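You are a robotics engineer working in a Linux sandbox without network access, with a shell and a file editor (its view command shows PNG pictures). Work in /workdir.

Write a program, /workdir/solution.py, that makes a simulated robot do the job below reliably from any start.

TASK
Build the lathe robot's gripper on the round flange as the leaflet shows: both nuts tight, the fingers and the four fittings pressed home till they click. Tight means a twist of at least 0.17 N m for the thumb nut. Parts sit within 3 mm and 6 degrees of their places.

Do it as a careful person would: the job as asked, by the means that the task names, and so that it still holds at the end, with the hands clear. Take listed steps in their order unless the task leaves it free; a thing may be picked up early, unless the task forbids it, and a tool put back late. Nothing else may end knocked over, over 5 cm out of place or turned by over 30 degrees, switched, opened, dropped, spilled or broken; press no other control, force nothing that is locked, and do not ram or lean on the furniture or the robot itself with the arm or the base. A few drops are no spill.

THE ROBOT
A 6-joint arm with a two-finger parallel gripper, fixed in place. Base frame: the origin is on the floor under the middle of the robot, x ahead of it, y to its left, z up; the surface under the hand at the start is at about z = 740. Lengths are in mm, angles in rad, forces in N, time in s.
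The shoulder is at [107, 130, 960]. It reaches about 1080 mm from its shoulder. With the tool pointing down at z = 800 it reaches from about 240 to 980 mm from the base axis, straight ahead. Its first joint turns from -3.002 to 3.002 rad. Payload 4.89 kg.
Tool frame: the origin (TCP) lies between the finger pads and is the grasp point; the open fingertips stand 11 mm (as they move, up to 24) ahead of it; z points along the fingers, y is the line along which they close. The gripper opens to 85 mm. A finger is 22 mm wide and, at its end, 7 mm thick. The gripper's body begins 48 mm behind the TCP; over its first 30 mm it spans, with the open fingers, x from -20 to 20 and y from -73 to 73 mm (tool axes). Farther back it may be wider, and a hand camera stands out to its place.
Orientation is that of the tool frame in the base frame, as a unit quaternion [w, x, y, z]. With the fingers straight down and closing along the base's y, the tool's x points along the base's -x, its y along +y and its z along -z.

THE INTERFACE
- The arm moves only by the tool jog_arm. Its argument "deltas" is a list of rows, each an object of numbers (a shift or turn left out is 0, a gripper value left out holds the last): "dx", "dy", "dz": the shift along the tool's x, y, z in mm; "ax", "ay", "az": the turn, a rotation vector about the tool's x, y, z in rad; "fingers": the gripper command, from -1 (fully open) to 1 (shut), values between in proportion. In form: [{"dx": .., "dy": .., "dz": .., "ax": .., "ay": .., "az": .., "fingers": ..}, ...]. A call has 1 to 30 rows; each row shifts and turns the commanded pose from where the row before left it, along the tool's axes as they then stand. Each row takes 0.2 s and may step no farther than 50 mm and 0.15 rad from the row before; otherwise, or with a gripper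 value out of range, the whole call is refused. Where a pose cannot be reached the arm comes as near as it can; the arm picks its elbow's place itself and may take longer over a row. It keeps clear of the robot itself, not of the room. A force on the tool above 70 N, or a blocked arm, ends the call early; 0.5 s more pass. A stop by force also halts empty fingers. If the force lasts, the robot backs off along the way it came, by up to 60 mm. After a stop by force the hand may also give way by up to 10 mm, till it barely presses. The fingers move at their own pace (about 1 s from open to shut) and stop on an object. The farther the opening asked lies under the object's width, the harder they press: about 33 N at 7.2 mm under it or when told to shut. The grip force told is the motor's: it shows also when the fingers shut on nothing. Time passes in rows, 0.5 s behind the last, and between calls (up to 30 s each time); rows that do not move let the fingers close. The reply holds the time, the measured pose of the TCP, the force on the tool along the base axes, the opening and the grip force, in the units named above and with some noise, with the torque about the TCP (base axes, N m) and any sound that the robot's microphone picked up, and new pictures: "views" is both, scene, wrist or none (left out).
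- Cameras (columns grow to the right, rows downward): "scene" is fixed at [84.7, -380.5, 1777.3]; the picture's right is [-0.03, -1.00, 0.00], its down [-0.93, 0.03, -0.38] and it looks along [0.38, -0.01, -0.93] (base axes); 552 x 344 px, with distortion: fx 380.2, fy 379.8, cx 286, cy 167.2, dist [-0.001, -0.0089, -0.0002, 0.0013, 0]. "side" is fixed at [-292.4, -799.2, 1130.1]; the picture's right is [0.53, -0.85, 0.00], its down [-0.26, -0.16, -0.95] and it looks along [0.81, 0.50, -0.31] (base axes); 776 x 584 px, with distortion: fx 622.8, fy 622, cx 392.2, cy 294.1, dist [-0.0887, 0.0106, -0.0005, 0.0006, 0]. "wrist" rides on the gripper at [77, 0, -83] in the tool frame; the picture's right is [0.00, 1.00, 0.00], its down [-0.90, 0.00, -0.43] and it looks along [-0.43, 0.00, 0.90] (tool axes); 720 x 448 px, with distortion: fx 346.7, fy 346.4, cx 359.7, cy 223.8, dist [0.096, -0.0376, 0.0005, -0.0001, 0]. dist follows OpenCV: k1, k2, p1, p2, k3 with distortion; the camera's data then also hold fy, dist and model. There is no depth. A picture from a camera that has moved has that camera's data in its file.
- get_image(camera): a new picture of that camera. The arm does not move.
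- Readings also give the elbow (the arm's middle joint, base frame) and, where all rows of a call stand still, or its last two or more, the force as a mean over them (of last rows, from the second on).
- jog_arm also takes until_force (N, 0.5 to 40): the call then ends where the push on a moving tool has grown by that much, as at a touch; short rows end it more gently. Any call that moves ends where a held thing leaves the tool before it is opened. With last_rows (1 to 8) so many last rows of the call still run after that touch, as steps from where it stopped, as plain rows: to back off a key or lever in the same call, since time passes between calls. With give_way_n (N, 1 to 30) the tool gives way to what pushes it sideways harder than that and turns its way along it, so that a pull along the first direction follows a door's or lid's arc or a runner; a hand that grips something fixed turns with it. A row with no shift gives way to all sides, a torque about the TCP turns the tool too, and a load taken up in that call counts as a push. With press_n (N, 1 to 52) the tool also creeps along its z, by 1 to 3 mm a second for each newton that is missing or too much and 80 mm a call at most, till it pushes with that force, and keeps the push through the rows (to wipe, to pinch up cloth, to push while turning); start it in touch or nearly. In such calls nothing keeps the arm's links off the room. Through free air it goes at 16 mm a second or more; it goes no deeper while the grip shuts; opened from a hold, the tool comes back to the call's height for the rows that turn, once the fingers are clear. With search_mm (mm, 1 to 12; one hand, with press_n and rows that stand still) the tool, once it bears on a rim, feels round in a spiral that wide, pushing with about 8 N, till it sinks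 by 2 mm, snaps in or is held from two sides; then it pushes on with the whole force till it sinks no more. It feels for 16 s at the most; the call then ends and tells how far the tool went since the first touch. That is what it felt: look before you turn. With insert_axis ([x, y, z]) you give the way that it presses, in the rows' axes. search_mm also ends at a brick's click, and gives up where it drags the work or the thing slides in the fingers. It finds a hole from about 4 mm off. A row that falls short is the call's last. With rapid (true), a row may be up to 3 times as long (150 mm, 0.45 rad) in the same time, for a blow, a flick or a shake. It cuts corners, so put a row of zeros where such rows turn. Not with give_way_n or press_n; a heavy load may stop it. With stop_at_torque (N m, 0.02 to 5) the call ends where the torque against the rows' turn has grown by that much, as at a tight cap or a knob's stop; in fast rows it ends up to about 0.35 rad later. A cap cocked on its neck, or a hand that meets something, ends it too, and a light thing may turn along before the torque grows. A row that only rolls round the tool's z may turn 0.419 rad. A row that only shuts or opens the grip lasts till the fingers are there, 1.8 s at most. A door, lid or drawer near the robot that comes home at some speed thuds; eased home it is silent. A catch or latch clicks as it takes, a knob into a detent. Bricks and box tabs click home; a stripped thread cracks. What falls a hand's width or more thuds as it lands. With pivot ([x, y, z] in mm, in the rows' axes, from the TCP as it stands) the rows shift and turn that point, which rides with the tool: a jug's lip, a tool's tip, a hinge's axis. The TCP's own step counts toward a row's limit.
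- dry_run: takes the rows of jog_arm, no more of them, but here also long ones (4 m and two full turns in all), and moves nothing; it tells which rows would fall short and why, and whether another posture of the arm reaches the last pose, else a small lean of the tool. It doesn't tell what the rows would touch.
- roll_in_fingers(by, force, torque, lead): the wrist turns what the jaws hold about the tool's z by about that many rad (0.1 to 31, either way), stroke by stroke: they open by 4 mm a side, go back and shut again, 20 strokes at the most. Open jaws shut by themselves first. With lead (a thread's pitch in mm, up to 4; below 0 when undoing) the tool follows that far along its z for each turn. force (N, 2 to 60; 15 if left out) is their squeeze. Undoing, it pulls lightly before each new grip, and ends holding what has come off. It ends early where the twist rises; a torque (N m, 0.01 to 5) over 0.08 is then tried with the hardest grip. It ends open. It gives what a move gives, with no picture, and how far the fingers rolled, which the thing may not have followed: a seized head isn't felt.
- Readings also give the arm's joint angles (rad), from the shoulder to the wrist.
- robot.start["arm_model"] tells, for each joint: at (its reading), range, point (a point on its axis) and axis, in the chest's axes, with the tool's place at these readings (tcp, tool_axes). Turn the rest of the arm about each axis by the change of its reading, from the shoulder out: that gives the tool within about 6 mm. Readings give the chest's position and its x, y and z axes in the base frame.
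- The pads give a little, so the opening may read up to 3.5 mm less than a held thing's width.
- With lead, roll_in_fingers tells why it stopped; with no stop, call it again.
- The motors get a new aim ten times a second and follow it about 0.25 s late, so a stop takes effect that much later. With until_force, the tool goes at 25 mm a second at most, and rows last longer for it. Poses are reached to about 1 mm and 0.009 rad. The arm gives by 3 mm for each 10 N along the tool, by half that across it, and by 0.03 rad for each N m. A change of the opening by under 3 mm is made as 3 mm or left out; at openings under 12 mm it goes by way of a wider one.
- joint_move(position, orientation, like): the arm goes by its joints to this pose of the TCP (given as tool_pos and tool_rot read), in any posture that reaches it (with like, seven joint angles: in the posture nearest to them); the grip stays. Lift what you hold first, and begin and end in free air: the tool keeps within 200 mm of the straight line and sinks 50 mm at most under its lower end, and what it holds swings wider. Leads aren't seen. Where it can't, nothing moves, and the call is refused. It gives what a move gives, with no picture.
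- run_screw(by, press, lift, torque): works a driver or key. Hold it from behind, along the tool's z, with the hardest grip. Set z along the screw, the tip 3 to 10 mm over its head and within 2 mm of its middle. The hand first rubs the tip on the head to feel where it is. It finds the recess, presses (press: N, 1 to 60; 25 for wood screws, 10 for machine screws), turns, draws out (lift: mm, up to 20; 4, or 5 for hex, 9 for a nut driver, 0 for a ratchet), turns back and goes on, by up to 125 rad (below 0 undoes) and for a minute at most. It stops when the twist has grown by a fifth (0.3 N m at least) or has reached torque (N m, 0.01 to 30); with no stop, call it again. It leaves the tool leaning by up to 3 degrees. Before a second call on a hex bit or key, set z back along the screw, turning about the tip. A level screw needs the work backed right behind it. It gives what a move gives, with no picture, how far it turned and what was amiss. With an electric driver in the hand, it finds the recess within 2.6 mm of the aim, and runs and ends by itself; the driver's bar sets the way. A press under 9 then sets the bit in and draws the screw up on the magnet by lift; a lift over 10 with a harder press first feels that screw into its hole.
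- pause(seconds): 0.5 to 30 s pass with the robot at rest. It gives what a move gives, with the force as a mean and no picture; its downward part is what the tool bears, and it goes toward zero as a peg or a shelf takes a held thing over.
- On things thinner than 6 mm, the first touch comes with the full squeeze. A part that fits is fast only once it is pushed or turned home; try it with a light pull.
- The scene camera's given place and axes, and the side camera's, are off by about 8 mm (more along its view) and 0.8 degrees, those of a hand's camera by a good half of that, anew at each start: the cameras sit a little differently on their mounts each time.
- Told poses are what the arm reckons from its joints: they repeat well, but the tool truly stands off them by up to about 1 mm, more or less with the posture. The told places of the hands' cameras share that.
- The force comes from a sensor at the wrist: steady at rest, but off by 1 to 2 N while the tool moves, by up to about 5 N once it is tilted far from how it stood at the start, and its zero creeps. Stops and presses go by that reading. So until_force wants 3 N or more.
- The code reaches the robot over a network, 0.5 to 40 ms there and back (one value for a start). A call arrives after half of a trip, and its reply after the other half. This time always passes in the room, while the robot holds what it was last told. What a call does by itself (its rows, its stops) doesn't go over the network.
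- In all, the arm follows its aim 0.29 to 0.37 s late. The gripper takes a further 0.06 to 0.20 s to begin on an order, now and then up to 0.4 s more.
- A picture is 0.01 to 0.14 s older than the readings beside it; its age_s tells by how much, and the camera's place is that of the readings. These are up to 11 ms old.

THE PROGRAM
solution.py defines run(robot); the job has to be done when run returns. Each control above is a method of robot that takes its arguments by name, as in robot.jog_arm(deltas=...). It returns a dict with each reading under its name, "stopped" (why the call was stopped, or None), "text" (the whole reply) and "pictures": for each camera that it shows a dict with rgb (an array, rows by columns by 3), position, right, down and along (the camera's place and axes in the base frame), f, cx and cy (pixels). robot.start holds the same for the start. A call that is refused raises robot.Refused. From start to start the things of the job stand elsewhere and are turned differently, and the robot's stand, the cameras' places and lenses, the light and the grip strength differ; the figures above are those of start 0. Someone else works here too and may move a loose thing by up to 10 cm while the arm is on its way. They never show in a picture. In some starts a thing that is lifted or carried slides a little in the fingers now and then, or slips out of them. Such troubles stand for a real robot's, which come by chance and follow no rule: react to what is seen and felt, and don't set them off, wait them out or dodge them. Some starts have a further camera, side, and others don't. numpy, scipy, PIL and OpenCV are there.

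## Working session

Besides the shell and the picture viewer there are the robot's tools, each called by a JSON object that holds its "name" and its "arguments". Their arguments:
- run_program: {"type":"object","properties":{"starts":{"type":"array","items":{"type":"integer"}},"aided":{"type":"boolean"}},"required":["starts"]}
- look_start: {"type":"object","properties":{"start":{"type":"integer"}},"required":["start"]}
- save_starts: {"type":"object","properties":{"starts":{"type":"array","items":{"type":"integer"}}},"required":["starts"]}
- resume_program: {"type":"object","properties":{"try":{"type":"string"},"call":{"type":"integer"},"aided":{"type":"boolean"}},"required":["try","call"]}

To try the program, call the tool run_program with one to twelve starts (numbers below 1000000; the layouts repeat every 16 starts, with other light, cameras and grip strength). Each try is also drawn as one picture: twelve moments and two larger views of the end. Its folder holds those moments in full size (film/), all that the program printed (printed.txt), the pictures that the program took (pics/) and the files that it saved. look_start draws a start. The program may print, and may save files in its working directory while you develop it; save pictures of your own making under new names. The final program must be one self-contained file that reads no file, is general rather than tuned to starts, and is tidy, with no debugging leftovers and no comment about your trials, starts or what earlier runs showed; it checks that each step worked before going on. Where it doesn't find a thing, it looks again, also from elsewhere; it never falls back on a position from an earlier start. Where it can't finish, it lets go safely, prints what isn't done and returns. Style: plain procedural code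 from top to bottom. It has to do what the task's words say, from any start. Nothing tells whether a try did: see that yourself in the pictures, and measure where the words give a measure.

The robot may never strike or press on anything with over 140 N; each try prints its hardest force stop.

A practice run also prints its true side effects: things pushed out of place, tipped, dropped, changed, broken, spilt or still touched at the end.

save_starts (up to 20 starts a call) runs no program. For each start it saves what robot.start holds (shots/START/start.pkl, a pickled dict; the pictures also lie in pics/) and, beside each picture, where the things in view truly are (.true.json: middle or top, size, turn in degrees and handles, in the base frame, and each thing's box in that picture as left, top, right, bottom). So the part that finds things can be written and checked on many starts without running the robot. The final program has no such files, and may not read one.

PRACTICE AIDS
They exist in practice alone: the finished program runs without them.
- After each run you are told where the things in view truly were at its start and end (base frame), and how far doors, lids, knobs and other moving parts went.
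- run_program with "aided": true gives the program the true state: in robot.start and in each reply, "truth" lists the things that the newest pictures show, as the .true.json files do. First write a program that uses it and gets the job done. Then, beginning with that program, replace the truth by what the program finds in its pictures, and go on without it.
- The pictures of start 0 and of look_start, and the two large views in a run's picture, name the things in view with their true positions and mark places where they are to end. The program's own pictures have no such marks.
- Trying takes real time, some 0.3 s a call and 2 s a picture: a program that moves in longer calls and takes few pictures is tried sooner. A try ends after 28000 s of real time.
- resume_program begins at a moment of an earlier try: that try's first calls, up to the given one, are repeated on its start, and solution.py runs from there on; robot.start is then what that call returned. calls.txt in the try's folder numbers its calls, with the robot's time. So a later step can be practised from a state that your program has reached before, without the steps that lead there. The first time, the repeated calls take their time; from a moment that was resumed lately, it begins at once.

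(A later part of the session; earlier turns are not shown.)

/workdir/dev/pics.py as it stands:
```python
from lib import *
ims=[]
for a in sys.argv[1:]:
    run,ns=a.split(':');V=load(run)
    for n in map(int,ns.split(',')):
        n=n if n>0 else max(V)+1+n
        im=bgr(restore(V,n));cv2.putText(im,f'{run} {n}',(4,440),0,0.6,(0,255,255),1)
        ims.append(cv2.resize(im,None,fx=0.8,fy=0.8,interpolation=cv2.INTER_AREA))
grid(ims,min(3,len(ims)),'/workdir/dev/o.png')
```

{"name": "run_program", "arguments": {"starts": [48,49,51,52,53,54,56,57,58,59,61,62]}}

```text
start 48: the program ran to its end; ended at 821 s after 429 calls; force stops 0; side effects: tg spring on the floor; picture: runs/015_start48/film.png
truly, at the start (base frame, mm): coil spring middle [528.0, -80.0, 747.0], turned -7.0 degrees; cylinder housing middle [425.0, -221.0, 755.0], turned -149.0 degrees; piston middle [775.0, -152.0, 758.0], turned -176.0 degrees; jaw guide middle [615.0, -212.0, 752.0], turned 60.0 degrees; brass wedge middle [757.0, -222.0, 748.0], turned 81.0 degrees; cover plate middle [652.0, 4.0, 744.0], turned -56.0 degrees; sliding jaw middle [592.0, -337.0, 761.0], turned 31.0 degrees; grip pad middle [361.0, -371.0, 756.0], turned 38.0 degrees; sliding jaw middle [309.0, -510.0, 761.0], turned -20.0 degrees; grip pad middle [127.0, -534.0, 756.0], turned -129.0 degrees; gripper finger middle [400.0, -697.0, 764.0], turned 105.0 degrees; thumb nut middle [409.0, -419.0, 756.0], turned 38.0 degrees; gripper finger middle [330.0, -695.0, 764.0], turned -152.0 degrees; thumb nut middle [224.0, -561.0, 756.0], turned -13.0 degrees; red air valve middle [407.0, -607.0, 760.0], turned -120.0 degrees; brass nozzle middle [394.0, -560.0, 784.0], turned -135.0 degrees
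truly, at the end (base frame, mm): coil spring middle [208.0, 58.0, 7.0], turned 12.0 degrees; cylinder housing middle [425.0, -221.0, 755.0], turned -149.0 degrees; piston middle [775.0, -152.0, 758.0], turned -176.0 degrees; jaw guide middle [615.0, -212.0, 752.0], turned 60.0 degrees; brass wedge middle [757.0, -222.0, 748.0], turned 81.0 degrees; cover plate middle [652.0, 4.0, 744.0], turned -56.0 degrees; sliding jaw middle [592.0, -337.0, 761.0], turned 31.0 degrees; grip pad middle [361.0, -371.0, 756.0], turned 38.0 degrees; sliding jaw middle [309.0, -510.0, 761.0], turned -20.0 degrees; grip pad middle [127.0, -534.0, 756.0], turned -129.0 degrees; gripper finger middle [400.0, -697.0, 764.0], turned 105.0 degrees; thumb nut middle [409.0, -419.0, 756.0], turned 38.0 degrees; gripper finger middle [330.0, -695.0, 764.0], turned -152.0 degrees; thumb nut middle [224.0, -561.0, 756.0], turned -13.0 degrees; red air valve middle [429.0, -332.0, 783.0], turned -119.0 degrees; brass nozzle middle [547.0, -361.0, 802.0], turned -105.0 degrees
Not done: the spring was not found. Still to fit: spring, housing, piston, jaw guide, wedge, jaw, jaw, cover, nut, nut, finger, finger, pad, pad.

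start 49: the program ran to its end; ended at 607 s after 386 calls; force stops 0; side effects: none; picture: runs/015_start49/film.png
truly, at the start (base frame, mm): coil spring middle [647.0, -321.0, 747.0], turned -129.0 degrees; cylinder housing middle [640.0, -144.0, 755.0], turned 178.0 degrees; piston middle [842.0, -281.0, 758.0], turned 1.0 degrees; jaw guide middle [435.0, -229.0, 752.0], turned 3.0 degrees; brass wedge middle [706.0, -51.0, 748.0], turned 46.0 degrees; cover plate middle [838.0, -180.0, 744.0], turned 41.0 degrees; sliding jaw middle [495.0, -621.0, 761.0], turned 138.0 degrees; grip pad middle [590.0, -493.0, 756.0], turned -171.0 degrees; sliding jaw middle [286.0, -579.0, 761.0], turned 94.0 degrees; grip pad middle [223.0, -380.0, 756.0], turned 126.0 degrees; gripper finger middle [373.0, -400.0, 764.0], turned -66.0 degrees; thumb nut middle [300.0, -700.0, 756.0], turned -137.0 degrees; gripper finger middle [526.0, -713.0, 764.0], turned -43.0 degrees; thumb nut middle [139.0, -544.0, 756.0], turned -39.0 degrees; red air valve middle [436.0, -360.0, 760.0], turned -56.0 degrees; brass nozzle middle [430.0, -596.0, 784.0], turned -135.0 degrees
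truly, at the end (base frame, mm): coil spring middle [523.0, -382.0, 783.0], turned -82.0 degrees; cylinder housing middle [523.0, -382.0, 791.0], turned 45.0 degrees; piston middle [523.0, -382.0, 808.0], turned -13.0 degrees; jaw guide middle [523.0, -382.0, 818.0], turned -135.0 degrees; brass wedge middle [542.0, -345.0, 838.0], turned -119.0 degrees; cover plate middle [838.0, -180.0, 744.0], turned 41.0 degrees; sliding jaw middle [495.0, -621.0, 761.0], turned 138.0 degrees; grip pad middle [590.0, -493.0, 756.0], turned -171.0 degrees; sliding jaw middle [286.0, -579.0, 761.0], turned 94.0 degrees; grip pad middle [223.0, -380.0, 756.0], turned 126.0 degrees; gripper finger middle [373.0, -400.0, 764.0], turned -66.0 degrees; thumb nut middle [300.0, -700.0, 756.0], turned -137.0 degrees; gripper finger middle [526.0, -713.0, 764.0], turned -43.0 degrees; thumb nut middle [139.0, -544.0, 756.0], turned -39.0 degrees; red air valve middle [464.0, -368.0, 783.0], turned -96.0 degrees; brass nozzle middle [583.0, -396.0, 802.0], turned -105.0 degrees
Not done: collected. Still to fit: wedge, jaw, jaw, cover, nut, nut, finger, finger, pad, pad.

start 51: the program ran to its end; ended at 1375 s after 642 calls; force stops 0; side effects: none; picture: runs/015_start51/film.png
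truly, at the start (base frame, mm): coil spring middle [547.0, -152.0, 747.0], turned 147.0 degrees; cylinder housing middle [755.0, 29.0, 755.0], turned 85.0 degrees; piston middle [483.0, -197.0, 758.0], turned 81.0 degrees; jaw guide middle [688.0, -185.0, 752.0], turned -33.0 degrees; brass wedge middle [822.0, -134.0, 748.0], turned 78.0 degrees; cover plate middle [911.0, -237.0, 744.0], turned 126.0 degrees; sliding jaw middle [566.0, -450.0, 761.0], turned -124.0 degrees; grip pad middle [238.0, -601.0, 756.0], turned -44.0 degrees; sliding jaw middle [169.0, -531.0, 761.0], turned -41.0 degrees; grip pad middle [289.0, -382.0, 756.0], turned 99.0 degrees; gripper finger middle [343.0, -253.0, 764.0], turned 107.0 degrees; thumb nut middle [418.0, -379.0, 756.0], turned 173.0 degrees; gripper finger middle [468.0, -630.0, 764.0], turned -116.0 degrees; thumb nut middle [464.0, -423.0, 756.0], turned -41.0 degrees; red air valve middle [746.0, -388.0, 760.0], turned -104.0 degrees; brass nozzle middle [465.0, -560.0, 784.0], turned -135.0 degrees
truly, at the end (base frame, mm): coil spring middle [558.0, -346.0, 783.0], turned 175.0 degrees; cylinder housing middle [558.0, -347.0, 791.0], turned 45.0 degrees; piston middle [558.0, -347.0, 808.0], turned 81.0 degrees; jaw guide middle [558.0, -347.0, 818.0], turned 45.0 degrees; brass wedge middle [558.0, -347.0, 820.0], turned 45.0 degrees; cover plate middle [911.0, -237.0, 744.0], turned 126.0 degrees; sliding jaw middle [519.0, -454.0, 757.0], turned 63.0 degrees; grip pad middle [238.0, -601.0, 756.0], turned -44.0 degrees; sliding jaw middle [543.0, -362.0, 833.0], turned -135.0 degrees; grip pad middle [289.0, -382.0, 756.0], turned 99.0 degrees; gripper finger middle [343.0, -253.0, 764.0], turned 107.0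 degrees; thumb nut middle [418.0, -379.0, 756.0], turned 173.0 degrees; gripper finger middle [468.0, -630.0, 764.0], turned -116.0 degrees; thumb nut middle [464.0, -423.0, 756.0], turned -41.0 degrees; red air valve middle [499.0, -332.0, 783.0], turned -105.0 degrees; brass nozzle middle [618.0, -360.0, 802.0], turned -120.0 degrees
Not done: the jaw could not be picked up. Still to fit: jaw, cover, nut, nut, finger, finger, pad, pad.

start 52: the program ran to its end; ended at 265 s after 176 calls; force stops 0; side effects: none; picture: runs/015_start52/film.png
truly, at the start (base frame, mm): coil spring middle [710.0, -284.0, 747.0], turned -114.0 degrees; cylinder housing middle [967.0, -155.0, 755.0], turned -159.0 degrees; piston middle [829.0, -160.0, 758.0], turned 154.0 degrees; jaw guide middle [840.0, -347.0, 752.0], turned -81.0 degrees; brass wedge middle [894.0, -97.0, 748.0], turned 92.0 degrees; cover plate middle [586.0, -341.0, 744.0], turned 8.0 degrees; sliding jaw middle [534.0, -801.0, 761.0], turned 52.0 degrees; grip pad middle [467.0, -734.0, 756.0], turned -151.0 degrees; sliding jaw middle [364.0, -581.0, 761.0], turned 138.0 degrees; grip pad middle [691.0, -626.0, 756.0], turned -157.0 degrees; gripper finger middle [730.0, -186.0, 764.0], turned -149.0 degrees; thumb nut middle [402.0, -618.0, 756.0], turned 150.0 degrees; gripper finger middle [480.0, -548.0, 764.0], turned 171.0 degrees; thumb nut middle [478.0, -427.0, 756.0], turned -68.0 degrees; red air valve middle [649.0, -799.0, 760.0], turned 60.0 degrees; brass nozzle middle [607.0, -631.0, 784.0], turned -135.0 degrees
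truly, at the end (base frame, mm): coil spring middle [710.0, -284.0, 747.0], turned -114.0 degrees; cylinder housing middle [967.0, -155.0, 755.0], turned -159.0 degrees; piston middle [829.0, -160.0, 758.0], turned 154.0 degrees; jaw guide middle [840.0, -347.0, 752.0], turned -81.0 degrees; brass wedge middle [894.0, -97.0, 748.0], turned 92.0 degrees; cover plate middle [586.0, -341.0, 744.0], turned 8.0 degrees; sliding jaw middle [534.0, -801.0, 761.0], turned 52.0 degrees; grip pad middle [467.0, -734.0, 756.0], turned -151.0 degrees; sliding jaw middle [364.0, -581.0, 761.0], turned 138.0 degrees; grip pad middle [691.0, -626.0, 756.0], turned -157.0 degrees; gripper finger middle [730.0, -186.0, 764.0], turned -149.0 degrees; thumb nut middle [402.0, -618.0, 756.0], turned 150.0 degrees; gripper finger middle [480.0, -548.0, 764.0], turned 171.0 degrees; thumb nut middle [478.0, -427.0, 756.0], turned -68.0 degrees; red air valve middle [662.0, -385.0, 784.0], turned 129.0 degrees; brass nozzle middle [760.0, -431.0, 802.0], turned -120.0 degrees
Not done: collected. Still to fit: red valve, blue valve, spring, housing, piston, jaw guide, wedge, jaw, jaw, cover, nut, nut, finger, finger, pad, pad.

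start 53: the program ran to its end; ended at 777 s after 495 calls; force stops 0; side effects: none; picture: runs/015_start53/film.png
truly, at the start (base frame, mm): coil spring middle [776.0, -172.0, 747.0], turned -41.0 degrees; cylinder housing middle [497.0, -182.0, 755.0], turned -178.0 degrees; piston middle [813.0, -109.0, 758.0], turned 99.0 degrees; jaw guide middle [606.0, 10.0, 752.0], turned -49.0 degrees; brass wedge middle [683.0, -117.0, 748.0], turned 63.0 degrees; cover plate middle [645.0, -289.0, 744.0], turned 86.0 degrees; sliding jaw middle [273.0, -370.0, 761.0], turned -150.0 degrees; grip pad middle [386.0, -351.0, 756.0], turned 118.0 degrees; sliding jaw middle [151.0, -587.0, 761.0], turned -70.0 degrees; grip pad middle [345.0, -408.0, 756.0], turned 80.0 degrees; gripper finger middle [566.0, -433.0, 764.0], turned 47.0 degrees; thumb nut middle [405.0, -478.0, 756.0], turned 56.0 degrees; gripper finger middle [295.0, -427.0, 764.0], turned 65.0 degrees; thumb nut middle [239.0, -573.0, 756.0], turned -82.0 degrees; red air valve middle [612.0, -400.0, 760.0], turned 95.0 degrees; brass nozzle middle [394.0, -560.0, 784.0], turned -135.0 degrees
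truly, at the end (base frame, mm): coil spring middle [488.0, -346.0, 783.0], turned -88.0 degrees; cylinder housing middle [488.0, -346.0, 791.0], turned 45.0 degrees; piston middle [488.0, -346.0, 808.0], turned 65.0 degrees; jaw guide middle [488.0, -346.0, 818.0], turned -135.0 degrees; brass wedge middle [488.0, -345.0, 820.0], turned -135.0 degrees; cover plate middle [645.0, -289.0, 744.0], turned 86.0 degrees; sliding jaw middle [473.0, -361.0, 833.0], turned -135.0 degrees; grip pad middle [386.0, -351.0, 756.0], turned 118.0 degrees; sliding jaw middle [78.0, -538.0, 753.0], turned -59.0 degrees; grip pad middle [345.0, -408.0, 756.0], turned 80.0 degrees; gripper finger middle [566.0, -433.0, 764.0], turned 47.0 degrees; thumb nut middle [405.0, -478.0, 756.0], turned 56.0 degrees; gripper finger middle [295.0, -427.0, 764.0], turned 65.0 degrees; thumb nut middle [239.0, -573.0, 756.0], turned -82.0 degrees; red air valve middle [429.0, -332.0, 783.0], turned 84.0 degrees; brass nozzle middle [547.0, -360.0, 802.0], turned -105.0 degrees
Not done: row 1 steps farther than a row can; nothing moved. Still to fit: jaw, cover, nut, nut, finger, finger, pad, pad.
The hand could not be taken clear: row 1 steps farther than a row can; nothing moved.

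start 54: the program ran to its end; ended at 1758 s after 991 calls; force stops 0; side effects: tg pad1 on the floor; picture: runs/015_start54/film.png
truly, at the start (base frame, mm): coil spring middle [705.0, -401.0, 747.0], turned 67.0 degrees; cylinder housing middle [734.0, -260.0, 755.0], turned 9.0 degrees; piston middle [1025.0, -276.0, 758.0], turned -56.0 degrees; jaw guide middle [945.0, -111.0, 752.0], turned 130.0 degrees; brass wedge middle [846.0, -111.0, 748.0], turned 26.0 degrees; cover plate middle [868.0, -385.0, 744.0], turned 170.0 degrees; sliding jaw middle [536.0, -722.0, 761.0], turned 13.0 degrees; grip pad middle [471.0, -615.0, 756.0], turned -65.0 degrees; sliding jaw middle [607.0, -609.0, 761.0], turned -108.0 degrees; grip pad middle [564.0, -561.0, 756.0], turned -74.0 degrees; gripper finger middle [452.0, -331.0, 764.0], turned -29.0 degrees; thumb nut middle [585.0, -655.0, 756.0], turned -78.0 degrees; gripper finger middle [754.0, -487.0, 764.0], turned -40.0 degrees; thumb nut middle [444.0, -491.0, 756.0], turned -141.0 degrees; red air valve middle [642.0, -320.0, 760.0], turned -177.0 degrees; brass nozzle middle [501.0, -666.0, 784.0], turned -135.0 degrees
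truly, at the end (base frame, mm): coil spring middle [594.0, -452.0, 783.0], turned 127.0 degrees; cylinder housing middle [594.0, -452.0, 791.0], turned -135.0 degrees; piston middle [594.0, -452.0, 808.0], turned -98.0 degrees; jaw guide middle [594.0, -452.0, 818.0], turned 45.0 degrees; brass wedge middle [594.0, -452.0, 820.0], turned -135.0 degrees; cover plate middle [595.0, -452.0, 834.0], turned 45.0 degrees; sliding jaw middle [609.0, -438.0, 833.0], turned 45.0 degrees; grip pad middle [583.0, -464.0, 874.0], turned -136.0 degrees; sliding jaw middle [580.0, -467.0, 833.0], turned -135.0 degrees; grip pad middle [773.0, -1.0, 9.0], turned -17.0 degrees; gripper finger middle [610.0, -436.0, 862.0], turned 45.0 degrees; thumb nut middle [631.0, -416.0, 854.0], turned -35.0 degrees; gripper finger middle [578.0, -468.0, 862.0], turned -135.0 degrees; thumb nut middle [557.0, -489.0, 854.0], turned 131.0 degrees; red air valve middle [535.0, -438.0, 783.0], turned 173.0 degrees; brass nozzle middle [654.0, -466.0, 802.0], turned -122.0 degrees
Not done: collected. Still to fit: pad.

start 56: the program ran to its end; ended at 648 s after 361 calls; force stops 0; side effects: none; picture: runs/015_start56/film.png
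truly, at the start (base frame, mm): coil spring middle [937.0, -191.0, 747.0], turned 32.0 degrees; cylinder housing middle [645.0, -63.0, 755.0], turned -27.0 degrees; piston middle [859.0, -254.0, 758.0], turned -146.0 degrees; jaw guide middle [464.0, -235.0, 752.0], turned 93.0 degrees; brass wedge middle [778.0, -36.0, 748.0], turned 22.0 degrees; cover plate middle [807.0, -170.0, 744.0], turned -136.0 degrees; sliding jaw middle [351.0, -419.0, 761.0], turned 69.0 degrees; grip pad middle [393.0, -689.0, 756.0], turned -118.0 degrees; sliding jaw middle [681.0, -372.0, 761.0], turned -174.0 degrees; grip pad middle [275.0, -476.0, 756.0], turned 162.0 degrees; gripper finger middle [409.0, -437.0, 764.0], turned 42.0 degrees; thumb nut middle [508.0, -624.0, 756.0], turned 29.0 degrees; gripper finger middle [456.0, -470.0, 764.0], turned 89.0 degrees; thumb nut middle [366.0, -622.0, 756.0], turned 42.0 degrees; red air valve middle [731.0, -274.0, 760.0], turned 20.0 degrees; brass nozzle middle [500.0, -525.0, 784.0], turned -135.0 degrees
truly, at the end (base frame, mm): coil spring middle [595.0, -311.0, 783.0], turned 46.0 degrees; cylinder housing middle [128.0, 156.0, 74.0], turned -38.0 degrees; piston middle [859.0, -254.0, 758.0], turned -146.0 degrees; jaw guide middle [456.0, -238.0, 752.0], turned 100.0 degrees; brass wedge middle [778.0, -36.0, 748.0], turned 22.0 degrees; cover plate middle [807.0, -170.0, 744.0], turned -136.0 degrees; sliding jaw middle [351.0, -419.0, 761.0], turned 69.0 degrees; grip pad middle [393.0, -689.0, 756.0], turned -118.0 degrees; sliding jaw middle [681.0, -372.0, 761.0], turned -174.0 degrees; grip pad middle [275.0, -476.0, 756.0], turned 162.0 degrees; gripper finger middle [409.0, -437.0, 764.0], turned 42.0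 degrees; thumb nut middle [508.0, -624.0, 756.0], turned 29.0 degrees; gripper finger middle [456.0, -470.0, 764.0], turned 89.0 degrees; thumb nut middle [366.0, -622.0, 756.0], turned 42.0 degrees; red air valve middle [535.0, -297.0, 783.0], turned 12.0 degrees; brass nozzle middle [653.0, -325.0, 802.0], turned -120.0 degrees
Not done: collected. Still to fit: housing, piston, jaw guide, wedge, jaw, jaw, cover, nut, nut, finger, finger, pad, pad.

start 57: the program ran to its end; ended at 501 s after 289 calls; force stops 0; side effects: none; picture: runs/015_start57/film.png
truly, at the start (base frame, mm): coil spring middle [526.0, -291.0, 747.0], turned 168.0 degrees; cylinder housing middle [562.0, -108.0, 755.0], turned 131.0 degrees; piston middle [862.0, -308.0, 758.0], turned 120.0 degrees; jaw guide middle [646.0, -305.0, 752.0], turned -165.0 degrees; brass wedge middle [627.0, -16.0, 748.0], turned -21.0 degrees; cover plate middle [729.0, -131.0, 744.0], turned -30.0 degrees; sliding jaw middle [363.0, -251.0, 761.0], turned -108.0 degrees; grip pad middle [248.0, -509.0, 756.0], turned -99.0 degrees; sliding jaw middle [94.0, -686.0, 761.0], turned -166.0 degrees; grip pad middle [306.0, -521.0, 756.0], turned 63.0 degrees; gripper finger middle [236.0, -413.0, 764.0], turned -44.0 degrees; thumb nut middle [333.0, -407.0, 756.0], turned -32.0 degrees; gripper finger middle [171.0, -722.0, 764.0], turned 22.0 degrees; thumb nut middle [192.0, -456.0, 756.0], turned -160.0 degrees; red air valve middle [386.0, -504.0, 760.0], turned -29.0 degrees; brass nozzle middle [359.0, -596.0, 784.0], turned -135.0 degrees
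truly, at the end (base frame, mm): coil spring middle [453.0, -381.0, 783.0], turned 61.0 degrees; cylinder housing middle [562.0, -108.0, 755.0], turned 131.0 degrees; piston middle [862.0, -308.0, 758.0], turned 120.0 degrees; jaw guide middle [646.0, -305.0, 752.0], turned -165.0 degrees; brass wedge middle [627.0, -16.0, 748.0], turned -21.0 degrees; cover plate middle [729.0, -131.0, 744.0], turned -30.0 degrees; sliding jaw middle [363.0, -251.0, 761.0], turned -108.0 degrees; grip pad middle [248.0, -509.0, 756.0], turned -99.0 degrees; sliding jaw middle [94.0, -686.0, 761.0], turned -166.0 degrees; grip pad middle [306.0, -521.0, 756.0], turned 63.0 degrees; gripper finger middle [236.0, -413.0, 764.0], turned -44.0 degrees; thumb nut middle [333.0, -407.0, 756.0], turned -32.0 degrees; gripper finger middle [171.0, -722.0, 764.0], turned 22.0 degrees; thumb nut middle [192.0, -456.0, 756.0], turned -160.0 degrees; red air valve middle [393.0, -368.0, 783.0], turned -13.0 degrees; brass nozzle middle [512.0, -396.0, 802.0], turned -119.0 degrees
Not done: collected. Still to fit: spring, housing, piston, jaw guide, wedge, jaw, jaw, cover, nut, nut, finger, finger, pad, pad.

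start 58: the program ran to its end; ended at 1671 s after 901 calls; force stops 0; side effects: none; picture: runs/015_start58/film.png
truly, at the start (base frame, mm): coil spring middle [686.0, 14.0, 747.0], turned -11.0 degrees; cylinder housing middle [619.0, -120.0, 755.0], turned 54.0 degrees; piston middle [789.0, 62.0, 758.0], turned 94.0 degrees; jaw guide middle [735.0, -198.0, 752.0], turned -151.0 degrees; brass wedge middle [893.0, -174.0, 748.0], turned 115.0 degrees; cover plate middle [824.0, -271.0, 744.0], turned -124.0 degrees; sliding jaw middle [537.0, -592.0, 761.0], turned 157.0 degrees; grip pad middle [435.0, -247.0, 756.0], turned 111.0 degrees; sliding jaw middle [761.0, -354.0, 761.0], turned -160.0 degrees; grip pad middle [607.0, -446.0, 756.0], turned -72.0 degrees; gripper finger middle [683.0, -434.0, 764.0], turned 5.0 degrees; thumb nut middle [274.0, -445.0, 756.0], turned -48.0 degrees; gripper finger middle [422.0, -633.0, 764.0], turned 126.0 degrees; thumb nut middle [559.0, -422.0, 756.0], turned 50.0 degrees; red air valve middle [476.0, -416.0, 760.0], turned -35.0 degrees; brass nozzle middle [500.0, -525.0, 784.0], turned -135.0 degrees
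truly, at the end (base frame, mm): coil spring middle [594.0, -312.0, 783.0], turned -179.0 degrees; cylinder housing middle [595.0, -311.0, 791.0], turned 45.0 degrees; piston middle [595.0, -311.0, 808.0], turned 48.0 degrees; jaw guide middle [595.0, -311.0, 818.0], turned -135.0 degrees; brass wedge middle [594.0, -312.0, 820.0], turned -135.0 degrees; cover plate middle [594.0, -311.0, 834.0], turned -135.0 degrees; sliding jaw middle [608.0, -297.0, 833.0], turned 45.0 degrees; grip pad middle [435.0, -247.0, 756.0], turned 111.0 degrees; sliding jaw middle [579.0, -326.0, 833.0], turned -135.0 degrees; grip pad middle [607.0, -446.0, 756.0], turned -72.0 degrees; gripper finger middle [578.0, -327.0, 862.0], turned -135.0 degrees; thumb nut middle [557.0, -348.0, 854.0], turned -120.0 degrees; gripper finger middle [614.0, -290.0, 872.0], turned 45.0 degrees; thumb nut middle [631.0, -274.0, 854.0], turned -105.0 degrees; red air valve middle [535.0, -297.0, 783.0], turned -18.0 degrees; brass nozzle middle [653.0, -325.0, 802.0], turned -121.0 degrees
Not done: collected. Still to fit: finger, pad, pad.

start 59: the program ran to its end; ended at 616 s after 186 calls; force stops 0; side effects: none; picture: runs/015_start59/film.png
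truly, at the start (base frame, mm): coil spring middle [707.0, -16.0, 747.0], turned 139.0 degrees; cylinder housing middle [587.0, -116.0, 755.0], turned 153.0 degrees; piston middle [811.0, -41.0, 758.0], turned -74.0 degrees; jaw guide middle [773.0, -237.0, 752.0], turned 6.0 degrees; brass wedge middle [470.0, -282.0, 748.0], turned -14.0 degrees; cover plate middle [958.0, -87.0, 744.0], turned 118.0 degrees; sliding jaw middle [331.0, -553.0, 761.0], turned -94.0 degrees; grip pad middle [367.0, -372.0, 756.0], turned 19.0 degrees; sliding jaw middle [235.0, -445.0, 761.0], turned -18.0 degrees; grip pad middle [211.0, -577.0, 756.0], turned -146.0 degrees; gripper finger middle [504.0, -452.0, 764.0], turned 137.0 degrees; thumb nut middle [554.0, -442.0, 756.0], turned -136.0 degrees; gripper finger middle [407.0, -539.0, 764.0], turned 171.0 degrees; thumb nut middle [617.0, -431.0, 756.0], turned -21.0 degrees; red air valve middle [534.0, -233.0, 760.0], turned -175.0 degrees; brass nozzle middle [465.0, -560.0, 784.0], turned -135.0 degrees
truly, at the end (base frame, mm): coil spring middle [707.0, -16.0, 747.0], turned 139.0 degrees; cylinder housing middle [587.0, -116.0, 755.0], turned 153.0 degrees; piston middle [811.0, -41.0, 758.0], turned -74.0 degrees; jaw guide middle [773.0, -237.0, 752.0], turned 6.0 degrees; brass wedge middle [470.0, -282.0, 748.0], turned -14.0 degrees; cover plate middle [958.0, -87.0, 744.0], turned 118.0 degrees; sliding jaw middle [331.0, -553.0, 761.0], turned -94.0 degrees; grip pad middle [367.0, -372.0, 756.0], turned 19.0 degrees; sliding jaw middle [235.0, -445.0, 761.0], turned -18.0 degrees; grip pad middle [211.0, -577.0, 756.0], turned -146.0 degrees; gripper finger middle [504.0, -452.0, 764.0], turned 137.0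 degrees; thumb nut middle [554.0, -442.0, 756.0], turned -136.0 degrees; gripper finger middle [407.0, -538.0, 764.0], turned 169.0 degrees; thumb nut middle [617.0, -431.0, 756.0], turned -21.0 degrees; red air valve middle [534.0, -233.0, 760.0], turned -175.0 degrees; brass nozzle middle [465.0, -560.0, 784.0], turned -135.0 degrees
Not done: the orange fitting could not be picked up. Still to fit: orange fitting, brass nozzle, red valve, blue valve, spring, housing, piston, jaw guide, wedge, jaw, jaw, cover, nut, nut, finger, finger, pad, pad.

start 61: the program ran to its end; ended at 534 s after 359 calls; force stops 0; side effects: none; picture: runs/015_start61/film.png
truly, at the start (base frame, mm): coil spring middle [859.0, -124.0, 747.0], turned 84.0 degrees; cylinder housing middle [598.0, -136.0, 755.0], turned -167.0 degrees; piston middle [533.0, -263.0, 758.0], turned -95.0 degrees; jaw guide middle [677.0, -420.0, 752.0], turned -136.0 degrees; brass wedge middle [757.0, 7.0, 748.0], turned 41.0 degrees; cover plate middle [804.0, -220.0, 744.0], turned -35.0 degrees; sliding jaw middle [410.0, -428.0, 761.0], turned 142.0 degrees; grip pad middle [262.0, -540.0, 756.0], turned 44.0 degrees; sliding jaw middle [498.0, -662.0, 761.0], turned 179.0 degrees; grip pad middle [362.0, -328.0, 756.0], turned 154.0 degrees; gripper finger middle [252.0, -476.0, 764.0], turned -172.0 degrees; thumb nut middle [409.0, -541.0, 756.0], turned 125.0 degrees; gripper finger middle [436.0, -204.0, 764.0], turned -177.0 degrees; thumb nut middle [301.0, -445.0, 756.0], turned -99.0 degrees; red air valve middle [209.0, -507.0, 760.0], turned -122.0 degrees; brass nozzle middle [465.0, -560.0, 784.0], turned -135.0 degrees
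truly, at the end (base frame, mm): coil spring middle [558.0, -347.0, 783.0], turned 100.0 degrees; cylinder housing middle [559.0, -346.0, 791.0], turned 45.0 degrees; piston middle [559.0, -346.0, 808.0], turned 124.0 degrees; jaw guide middle [558.0, -346.0, 818.0], turned 45.0 degrees; brass wedge middle [569.0, -331.0, 824.0], turned -132.0 degrees; cover plate middle [804.0, -220.0, 744.0], turned -35.0 degrees; sliding jaw middle [410.0, -428.0, 761.0], turned 142.0 degrees; grip pad middle [262.0, -540.0, 756.0], turned 44.0 degrees; sliding jaw middle [498.0, -662.0, 761.0], turned 179.0 degrees; grip pad middle [362.0, -328.0, 756.0], turned 154.0 degrees; gripper finger middle [252.0, -476.0, 764.0], turned -172.0 degrees; thumb nut middle [409.0, -541.0, 756.0], turned 125.0 degrees; gripper finger middle [436.0, -204.0, 764.0], turned -177.0 degrees; thumb nut middle [301.0, -445.0, 756.0], turned -99.0 degrees; red air valve middle [499.0, -332.0, 783.0], turned -57.0 degrees; brass nozzle middle [618.0, -360.0, 802.0], turned -120.0 degrees
Not done: collected. Still to fit: wedge, jaw, jaw, cover, nut, nut, finger, finger, pad, pad.

start 62: the program ran to its end; ended at 477 s after 340 calls; force stops 0; side effects: none; picture: runs/015_start62/film.png
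truly, at the start (base frame, mm): coil spring middle [731.0, 5.0, 747.0], turned 180.0 degrees; cylinder housing middle [457.0, -238.0, 755.0], turned -168.0 degrees; piston middle [552.0, -166.0, 758.0], turned 118.0 degrees; jaw guide middle [662.0, -143.0, 752.0], turned -67.0 degrees; brass wedge middle [797.0, -308.0, 748.0], turned -59.0 degrees; cover plate middle [904.0, -303.0, 744.0], turned 140.0 degrees; sliding jaw middle [523.0, -113.0, 761.0], turned -117.0 degrees; grip pad middle [363.0, -385.0, 756.0], turned -75.0 degrees; sliding jaw middle [463.0, -425.0, 761.0], turned -35.0 degrees; grip pad middle [196.0, -413.0, 756.0], turned -48.0 degrees; gripper finger middle [307.0, -539.0, 764.0], turned -46.0 degrees; thumb nut middle [161.0, -445.0, 756.0], turned -170.0 degrees; gripper finger middle [252.0, -461.0, 764.0], turned -171.0 degrees; thumb nut middle [475.0, -722.0, 756.0], turned -128.0 degrees; red air valve middle [737.0, -297.0, 760.0], turned 83.0 degrees; brass nozzle middle [465.0, -560.0, 784.0], turned -135.0 degrees
truly, at the end (base frame, mm): coil spring middle [559.0, -347.0, 783.0], turned -162.0 degrees; cylinder housing middle [467.0, -231.0, 768.0], turned -171.0 degrees; piston middle [794.0, -44.0, 758.0], turned -76.0 degrees; jaw guide middle [662.0, -143.0, 752.0], turned -67.0 degrees; brass wedge middle [797.0, -308.0, 748.0], turned -59.0 degrees; cover plate middle [904.0, -303.0, 744.0], turned 140.0 degrees; sliding jaw middle [809.0, 112.0, 761.0], turned 0.0 degrees; grip pad middle [363.0, -385.0, 756.0], turned -75.0 degrees; sliding jaw middle [463.0, -425.0, 761.0], turned -35.0 degrees; grip pad middle [196.0, -413.0, 756.0], turned -48.0 degrees; gripper finger middle [307.0, -539.0, 764.0], turned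 -46.0 degrees; thumb nut middle [161.0, -445.0, 756.0], turned -170.0 degrees; gripper finger middle [252.0, -461.0, 764.0], turned -171.0 degrees; thumb nut middle [475.0, -722.0, 756.0], turned -128.0 degrees; red air valve middle [499.0, -332.0, 783.0], turned 68.0 degrees; brass nozzle middle [618.0, -361.0, 802.0], turned -132.0 degrees
Not done: the housing could not be picked up. Still to fit: housing, piston, jaw guide, wedge, jaw, jaw, cover, nut, nut, finger, finger, pad, pad.
```

```bash
cd /workdir; for d in runs/015_start*; do echo "== $(basename $d | cut -d_ -f2): $(grep "SLIPPED\|GONE\|SHIFT\|DRAG\|RETRY\|NOT AS\|TAKE AGAIN\|NO CLICK\|BAD WIDTH\|TROUBLE\|PUT BACK\|ON THE WAY\|DROP\|DRAW\|COLLECT\|Error" $d/log.txt | sed 's/^SHIFT \([a-z ]*\)\([0-9]*\)[^]]*\] \([-0-9.]*\) /SHIFT \1w\2 up\3 /; s/^SLIPPED \([a-z ]*\)\(\[[^]]*\]\).*/SLIP \2/; s/\([0-9]\)\.[0-9]*\([] ]\)/\1\2/g' | tr -s ' ' | cut -c1-70 | uniq -c | sed 's/^ *1 //; s/^ *//' | paste -sd';')"; done
```

```text
== start48: DROPS from step 4;DROP spring over;SLIP [-62 -45 93 ];18 GONE spring;TROUBLE the spring was not found
== start49: DROPS from step 7;DROP spring table;SLIP [-98 32 93 ];DROP jaw guide over;SLIP [-14 -57 94 ];SLIP [-106 -92 27];DROP wedge over;SLIP [-15 -4 104 ];COLLECT wedge 8 [83, 84, 91, 92, 93, 94, 95, 96];TROUBLE collected
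== start51: DROPS from step 9;DROP jaw guide table;SLIP [-118 -12 104 ];SHIFT jaw guide w56 up1 [0 0];DROP jaw over;SLIP [19 -0 93 ];SHIFT jaw w41 up0 [19 17];NOT AS IT WAS jaw;SHIFT jaw w41 up0 [12 10];NOT AS IT WAS jaw;SHIFT jaw w41 up0 [7 0];NOT AS IT WAS jaw;SHIFT jaw w41 up0 [12 10];NOT AS IT WAS jaw;SHIFT jaw w41 up0 [19 17];NOT AS IT WAS jaw;SHIFT jaw w41 up0 [12 10];NOT AS IT WAS jaw;SHIFT jaw w41 up0 [19 17];NOT AS IT WAS jaw;SHIFT jaw w41 up0 [12 10];NOT AS IT WAS jaw;SHIFT jaw w41 up0 [21 20];NOT AS IT WAS jaw;SHIFT jaw w41 up0 [7 0];NOT AS IT WAS jaw;SHIFT jaw w41 up0 [12 10];NOT AS IT WAS jaw;SHIFT jaw w41 up0 [19 17];NOT AS IT WAS jaw;SHIFT jaw w41 up0 [12 10];NOT AS IT WAS jaw;TROUBLE the jaw could not be picked up
== start52: DROPS from step 2;SHIFT red valve w15 up1 [20 20];DROP red valve over;SLIP [ 33 -51 25 ];COLLECT red valve 2 [28, 29, 40, 41, 42, 43, 44, 45];TROUBLE collected
== start53: DROPS from step 17;PUT BACK;SLIP [-397 61 -5 ];GONE piston;DROP jaw table;SLIP [ 144 -111 14 ];SHIFT jaw w41 up0 [0 0];SHIFT jaw w24 up1 [50 40];SLIP [-161 -139 6];SHIFT jaw w24 up1 [39 60 ];SLIP [400 -66 -6 ];GONE jaw;SHIFT jaw w24 up1 [35 40];TROUBLE row 1 steps farther than a row can; nothing moved
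== start54: 3 NOT AS IT WAS orange fitting;DROPS from step 15;DROP red valve table;SLIP [-107 -58 14 ];DROP blue valve table;SLIP [ 43 103 34 ];SHIFT piston w9 up1 [30 30];SLIP [-256 -39 -6 ];SLIP [34 58 84 ];SHIFT nut w21 up1 [30 60 ];SLIP [ 13 -36 103 ];DROP finger over;SLIP [-23 0 102 ];SHIFT finger w28 up1 [44 60 ];SHIFT pad w26 up1 [0 0];SLIP [ 184 -102 4];DROP pad over;SLIP [ 33 -8 143 ];SHIFT pad w26 up1 [40 50 ];DROP pad over;SLIP [ 13 -18 144 ];COLLECT pad 17 [234, 235, 242, 243, 244, 245, 246, 247];TROUBLE collected
== start56: DROPS from step 5;DROP orange fitting table;SLIP [109 60 78 ];SHIFT orange fitting w13 up1 [30 60 ];SLIP [319 -8 44];SHIFT orange fitting w56 up0 [0 0];SHIFT orange fitting w13 up1 [60 30];DROP red valve table;SLIP [-123 70 14];DROP housing over;SLIP [-21 -13 103 ];SLIP [ -6 -12 103];COLLECT housing 5 [70, 71, 84, 85, 86, 87, 88, 89];TROUBLE collected
== start57: DROPS from step 13;DROP orange fitting table;SLIP [307 84 18 ];3 PUT BACK spring;SLIP [-0 0 77 ];COLLECT spring 4 [44, 45, 67, 68, 69, 70, 71, 72];TROUBLE collected
== start58: DROPS from step 12;DROP blue valve table;SLIP [ 94 -23 43 ];SHIFT blue valve w15 up0 [0 0];NOT AS IT WAS blue valve;SHIFT blue valve w38 up0 [0 0];SHIFT blue valve w15 up1 [50 40];DROP spring table;SLIP [-114 -64 39 ];SHIFT spring w12 up0 [10 5];NOT AS IT WAS spring;SHIFT spring w12 up0 [10 5];SHIFT spring w21 up1 [30 60 ];DROP nut over;SLIP [80 27 84 ];SHIFT nut w14 up0 [40 50 ];SHIFT nut w21 up1 [40 50 ];DROP nut over;SLIP [ 49 -5 123 ];SHIFT nut w21 up1 [50 40];DROP finger over;SLIP [24 71 83 ];SHIFT finger w24 up1 [40 50 ];SHIFT finger w28 up1 [20 20];DROP finger over;SLIP [-22 1 102 ];COLLECT finger 15 [183, 184, 195, 196, 197, 198, 199, 200];TROUBLE collected
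== start59: DROPS from step 4;SLIP [145 65 79 ];SHIFT orange fitting w13 up1 [30 60 ];NOT AS IT WAS orange fitting;SHIFT orange fitting w13 up1 [30 60 ];NOT AS IT WAS orange fitting;SHIFT orange fitting w13 up1 [30 60 ];NOT AS IT WAS orange fitting;SHIFT orange fitting w13 up1 [30 60 ];NOT AS IT WAS orange fitting;SHIFT orange fitting w13 up1 [30 60 ];NOT AS IT WAS orange fitting;SHIFT orange fitting w13 up1 [30 60 ];NOT AS IT WAS orange fitting;SHIFT orange fitting w13 up1 [30 60 ];NOT AS IT WAS orange fitting;SHIFT orange fitting w13 up1 [30 60 ];NOT AS IT WAS orange fitting;SHIFT orange fitting w13 up1 [30 60 ];NOT AS IT WAS orange fitting;SHIFT orange fitting w13 up1 [30 60 ];NOT AS IT WAS orange fitting;SHIFT orange fitting w13 up1 [30 60 ];NOT AS IT WAS orange fitting;SHIFT orange fitting w13 up1 [30 60 ];NOT AS IT WAS orange fitting;TROUBLE the orange fitting could not be picked up
== start61: DROPS from step 8;DROP housing table;SLIP [-71 -48 104 ];SHIFT piston w9 up1 [0 0];DRAW OUT 11.02;DROP wedge over;SLIP [ -0 2 103 ];COLLECT wedge 8 [76, 77, 84, 85, 86, 87, 88, 89];TROUBLE collected
== start62: DROPS from step 16;DROP orange fitting table;SLIP [307 85 19 ];DROP brass nozzle table;SLIP [215 84 29 ];PUT BACK spring;DROP housing table;SLIP [ -4 -103 53];SHIFT piston w9 up1 [0 0];SHIFT jaw w16 up1 [0 0];TROUBLE the housing could not be picked up
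```

```bash
cd /workdir && export OMP_NUM_THREADS=1 OPENBLAS_NUM_THREADS=1 && grep -n -A22 -m1 "^SHIFT" runs/015_start59/log.txt | tr -s ' ' | cut -c1-200; cd dev; python pics.py 015_start59:22,23,24
```

```text
120:SHIFT orange fitting 13.96 [480. 90. -36.] 1.0 [30.01 60. ]
121- 124.8 [ 393.7 -569.2 844.7] [-0.6, 0.8, -0.8] 22.8 
122- 129.9 [ 388.7 -563.1 844. ] [-0.2, 1.0, -1.3] 22.8 
123- 130.9 [ 388.9 -563.5 803.8] [-0.4, 0.8, -1.3] 22.8 
124-photo 24
125- # last orange fitting 24 [317.16 37.73 -29.02] 3.8 found 0.29 ['finger/0.0/134:0.05 jaw/0.2/120:0.03 finger/-0.2/-141:0.03', 'spring/0.0/161:0.01 spring/1.0/0:-0.02 jaw/1.0/-16:-0.04', 'orange/0.
126-NOT AS IT WAS orange fitting
127- 145.5 [ 388.6 -563.4 836. ] [-0.5, 0.6, -1.4] 22.8 
128- 148.7 [ 375.4 -568.2 835.9] [-1.3, 0.8, -0.2] 22.8 
129-photo 25
130- 151.8 [ 375.4 -568. 844.5] [-1.5, 0.7, -0.7] 22.8 
131- 155.0 [ 392.1 -570.2 844.2] [-0.7, 1.2, -1.3] 22.8 
132-photo 26
133- # first orange fitting 26 [316.76 38.05 -29.02] 4.4 found 0.65 ['piston/0.0/-129:0.02 piston/-0.4/82:-0.00 piston/1.0/0:-0.00', 'spring/0.0/161:0.01 spring/1.0/0:-0.02 jaw/1.0/-17:-0.04', 'orange
134-SHIFT orange fitting 13.96 [480. 90. -36.] 1.0 [30.01 60. ]
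135- 166.1 [ 392.1 -570.3 844.2] [-0.7, 1.1, -1.4] 22.8 
136- 171.2 [ 391.2 -560.8 844. ] [0.0, 1.2, -1.0] 22.8 
137- 172.2 [ 391.1 -561.5 803.7] [-0.1, 0.9, -1.3] 22.8 
138-photo 27
139- # last orange fitting 27 [316.43 37.44 -29.02] 3.5 found 0.24 ['finger/0.0/-50:0.06 finger/-0.2/-141:0.04 jaw/-0.1/34:0.02', 'spring/0.0/161:0.01 spring/1.0/0:-0.02 jaw/1.0/-17:-0.04', 'orange/0.
140-NOT AS IT WAS orange fitting
141- 186.5 [ 391. -561.1 835.6] [-0.6, 0.7, -1.4] 22.8 
142- 189.7 [ 374.9 -568. 835.9] [-0.9, 0.7, -0.2] 22.8 
```

View /workdir/dev/o.png

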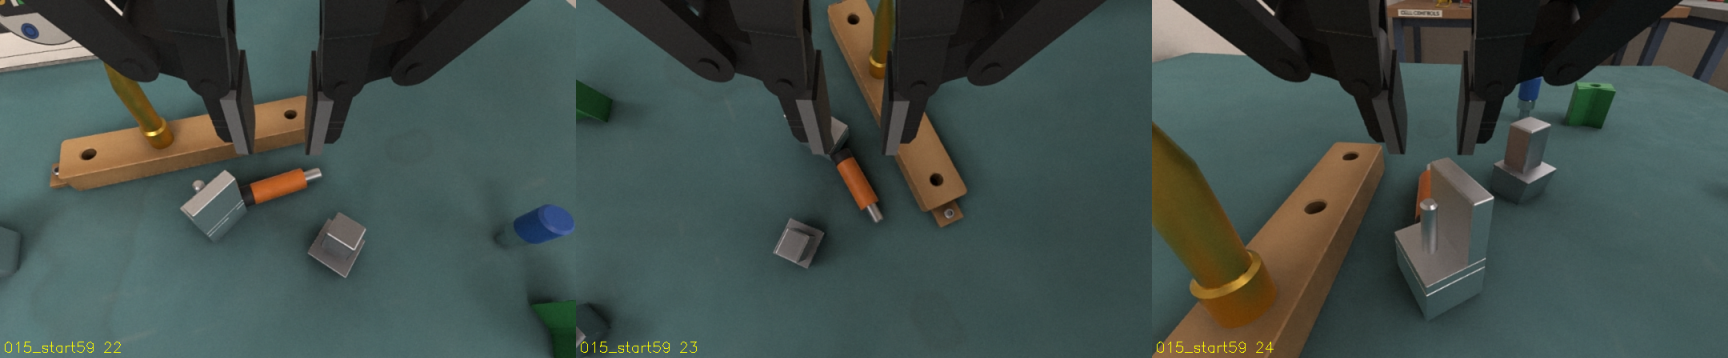

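```bash
cd /workdir && export OMP_NUM_THREADS=1 OPENBLAS_NUM_THREADS=1 && grep -A60 "^DROP housing" runs/015_start56/log.txt | grep -v "^thing" | tr -s ' ' | cut -c1-150 | head -42; cd dev; python pics.py 015_start56:75,76,77,78,79,80
```

```text
DROP housing over
SLIPPED housing [-21.31 -13.04 103.8 ] [-211.45 -138.93 -36. ]
 555.4 [ 600.7 -286.6 908.5] [-0.5, 0.0, 0.1] 64.8 
 556.2 [ 600.4 -286.4 948.1] [-0.5, 0.1, 0.3] 64.8 
 559.2 [ 602.2 -287.4 947.9] [-0.4, 0.0, 0.2] 64.8 
 560.0 [ 602.4 -287.9 923.9] [-0.4, 0.5, 0.5] 64.8 
photo 75
 566.0 [ 601.6 -285. 923.9] [-0.2, 0.0, -0.5] 64.8 
photo 76
 576.4 [ 599.8 -287.8 924.2] [-0.6, 0.3, -0.1] 64.8 
photo 77
 580.9 [485.3 -95.9 924.8] [0.1, -0.5, -0.2] 64.8 
 582.2 [485.6 -95.4 843.1] [-0.3, 0.1, 0.5] 64.8 
photo 78
 # first housing 78 [ -80.37 -222. -36. ] 170.7 found 0.83 ['finger/0.0/36:0.26 finger/0.0/-53:0.24 finger/-0.2/-151:0.22', 'housin/1.0/36:0.71 cover/
 583.7 [485.5 -95.2 842.9] [-0.3, 0.0, 0.3] 64.8 
 585.8 [493.8 -96.7 842.7] [-0.4, 0.5, 0.2] 64.8 
 586.6 [494.2 -96.9 813.4] [-0.1, 0.2, 0.3] 64.8 
photo 79
 # last housing 79 [ -80.27 -221.93 -36. ] 170.8 found 0.82 ['housin/1.0/35:0.82 cover/1.0/35:0.09']
 588.4 [493.5 -96.8 793. ] [-0.5, 0.0, 0.1] 64.8 
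 590.0 [493.7 -96.7 769. ] [-0.4, 0.0, 0.4] 64.8 
 591.9 [493.8 -96.7 769.2] [-0.1, 0.2, 0.1] 56.0 
 592.7 [493.5 -96.7 799.6] [-0.1, 0.0, -4.5] 56.0 
photo 80
 # hand housing 80 [ -80.49 -222.8 -5.77] 170.8 found 0.73 [-0.1 -0. 0.1] -0.2
 594.1 [493.9 -96.8 818.7] [-0.3, 0.1, -4.7] 56.0 
 596.4 [ 590.5 -297.7 908.4] [-0.5, 0.5, 0.9] 20.0 stopped in row 9: the held thing left the tool; the commande 
SLIPPED housing [ -6.06 -12.52 103.21] [ -80.27 -221.93 -36. ]
 598.1 [ 590.6 -298.1 908.2] [-0.3, -0.2, 0.4] 65.2 heard: thud
 598.9 [ 590.6 -298. 948.4] [-0.1, -0.4, -0.1] 65.2 
 602.0 [ 590.8 -298.5 947.8] [-0.5, 0.3, 0.3] 65.2 
 602.9 [ 590.8 -298.4 924.8] [-0.5, 0.2, 0.3] 65.2 
photo 81
 606.8 [ 591. -295.4 925.2] [-0.2, 0.2, 0.2] 65.2 
photo 82
 613.4 [ 588.8 -298.2 924.9] [0.0, -0.1, -0.1] 65.2 
photo 83
 615.0 [ 588.7 -298. 924.9] [-0.5, 0.5, -0.1] 30.0 
```

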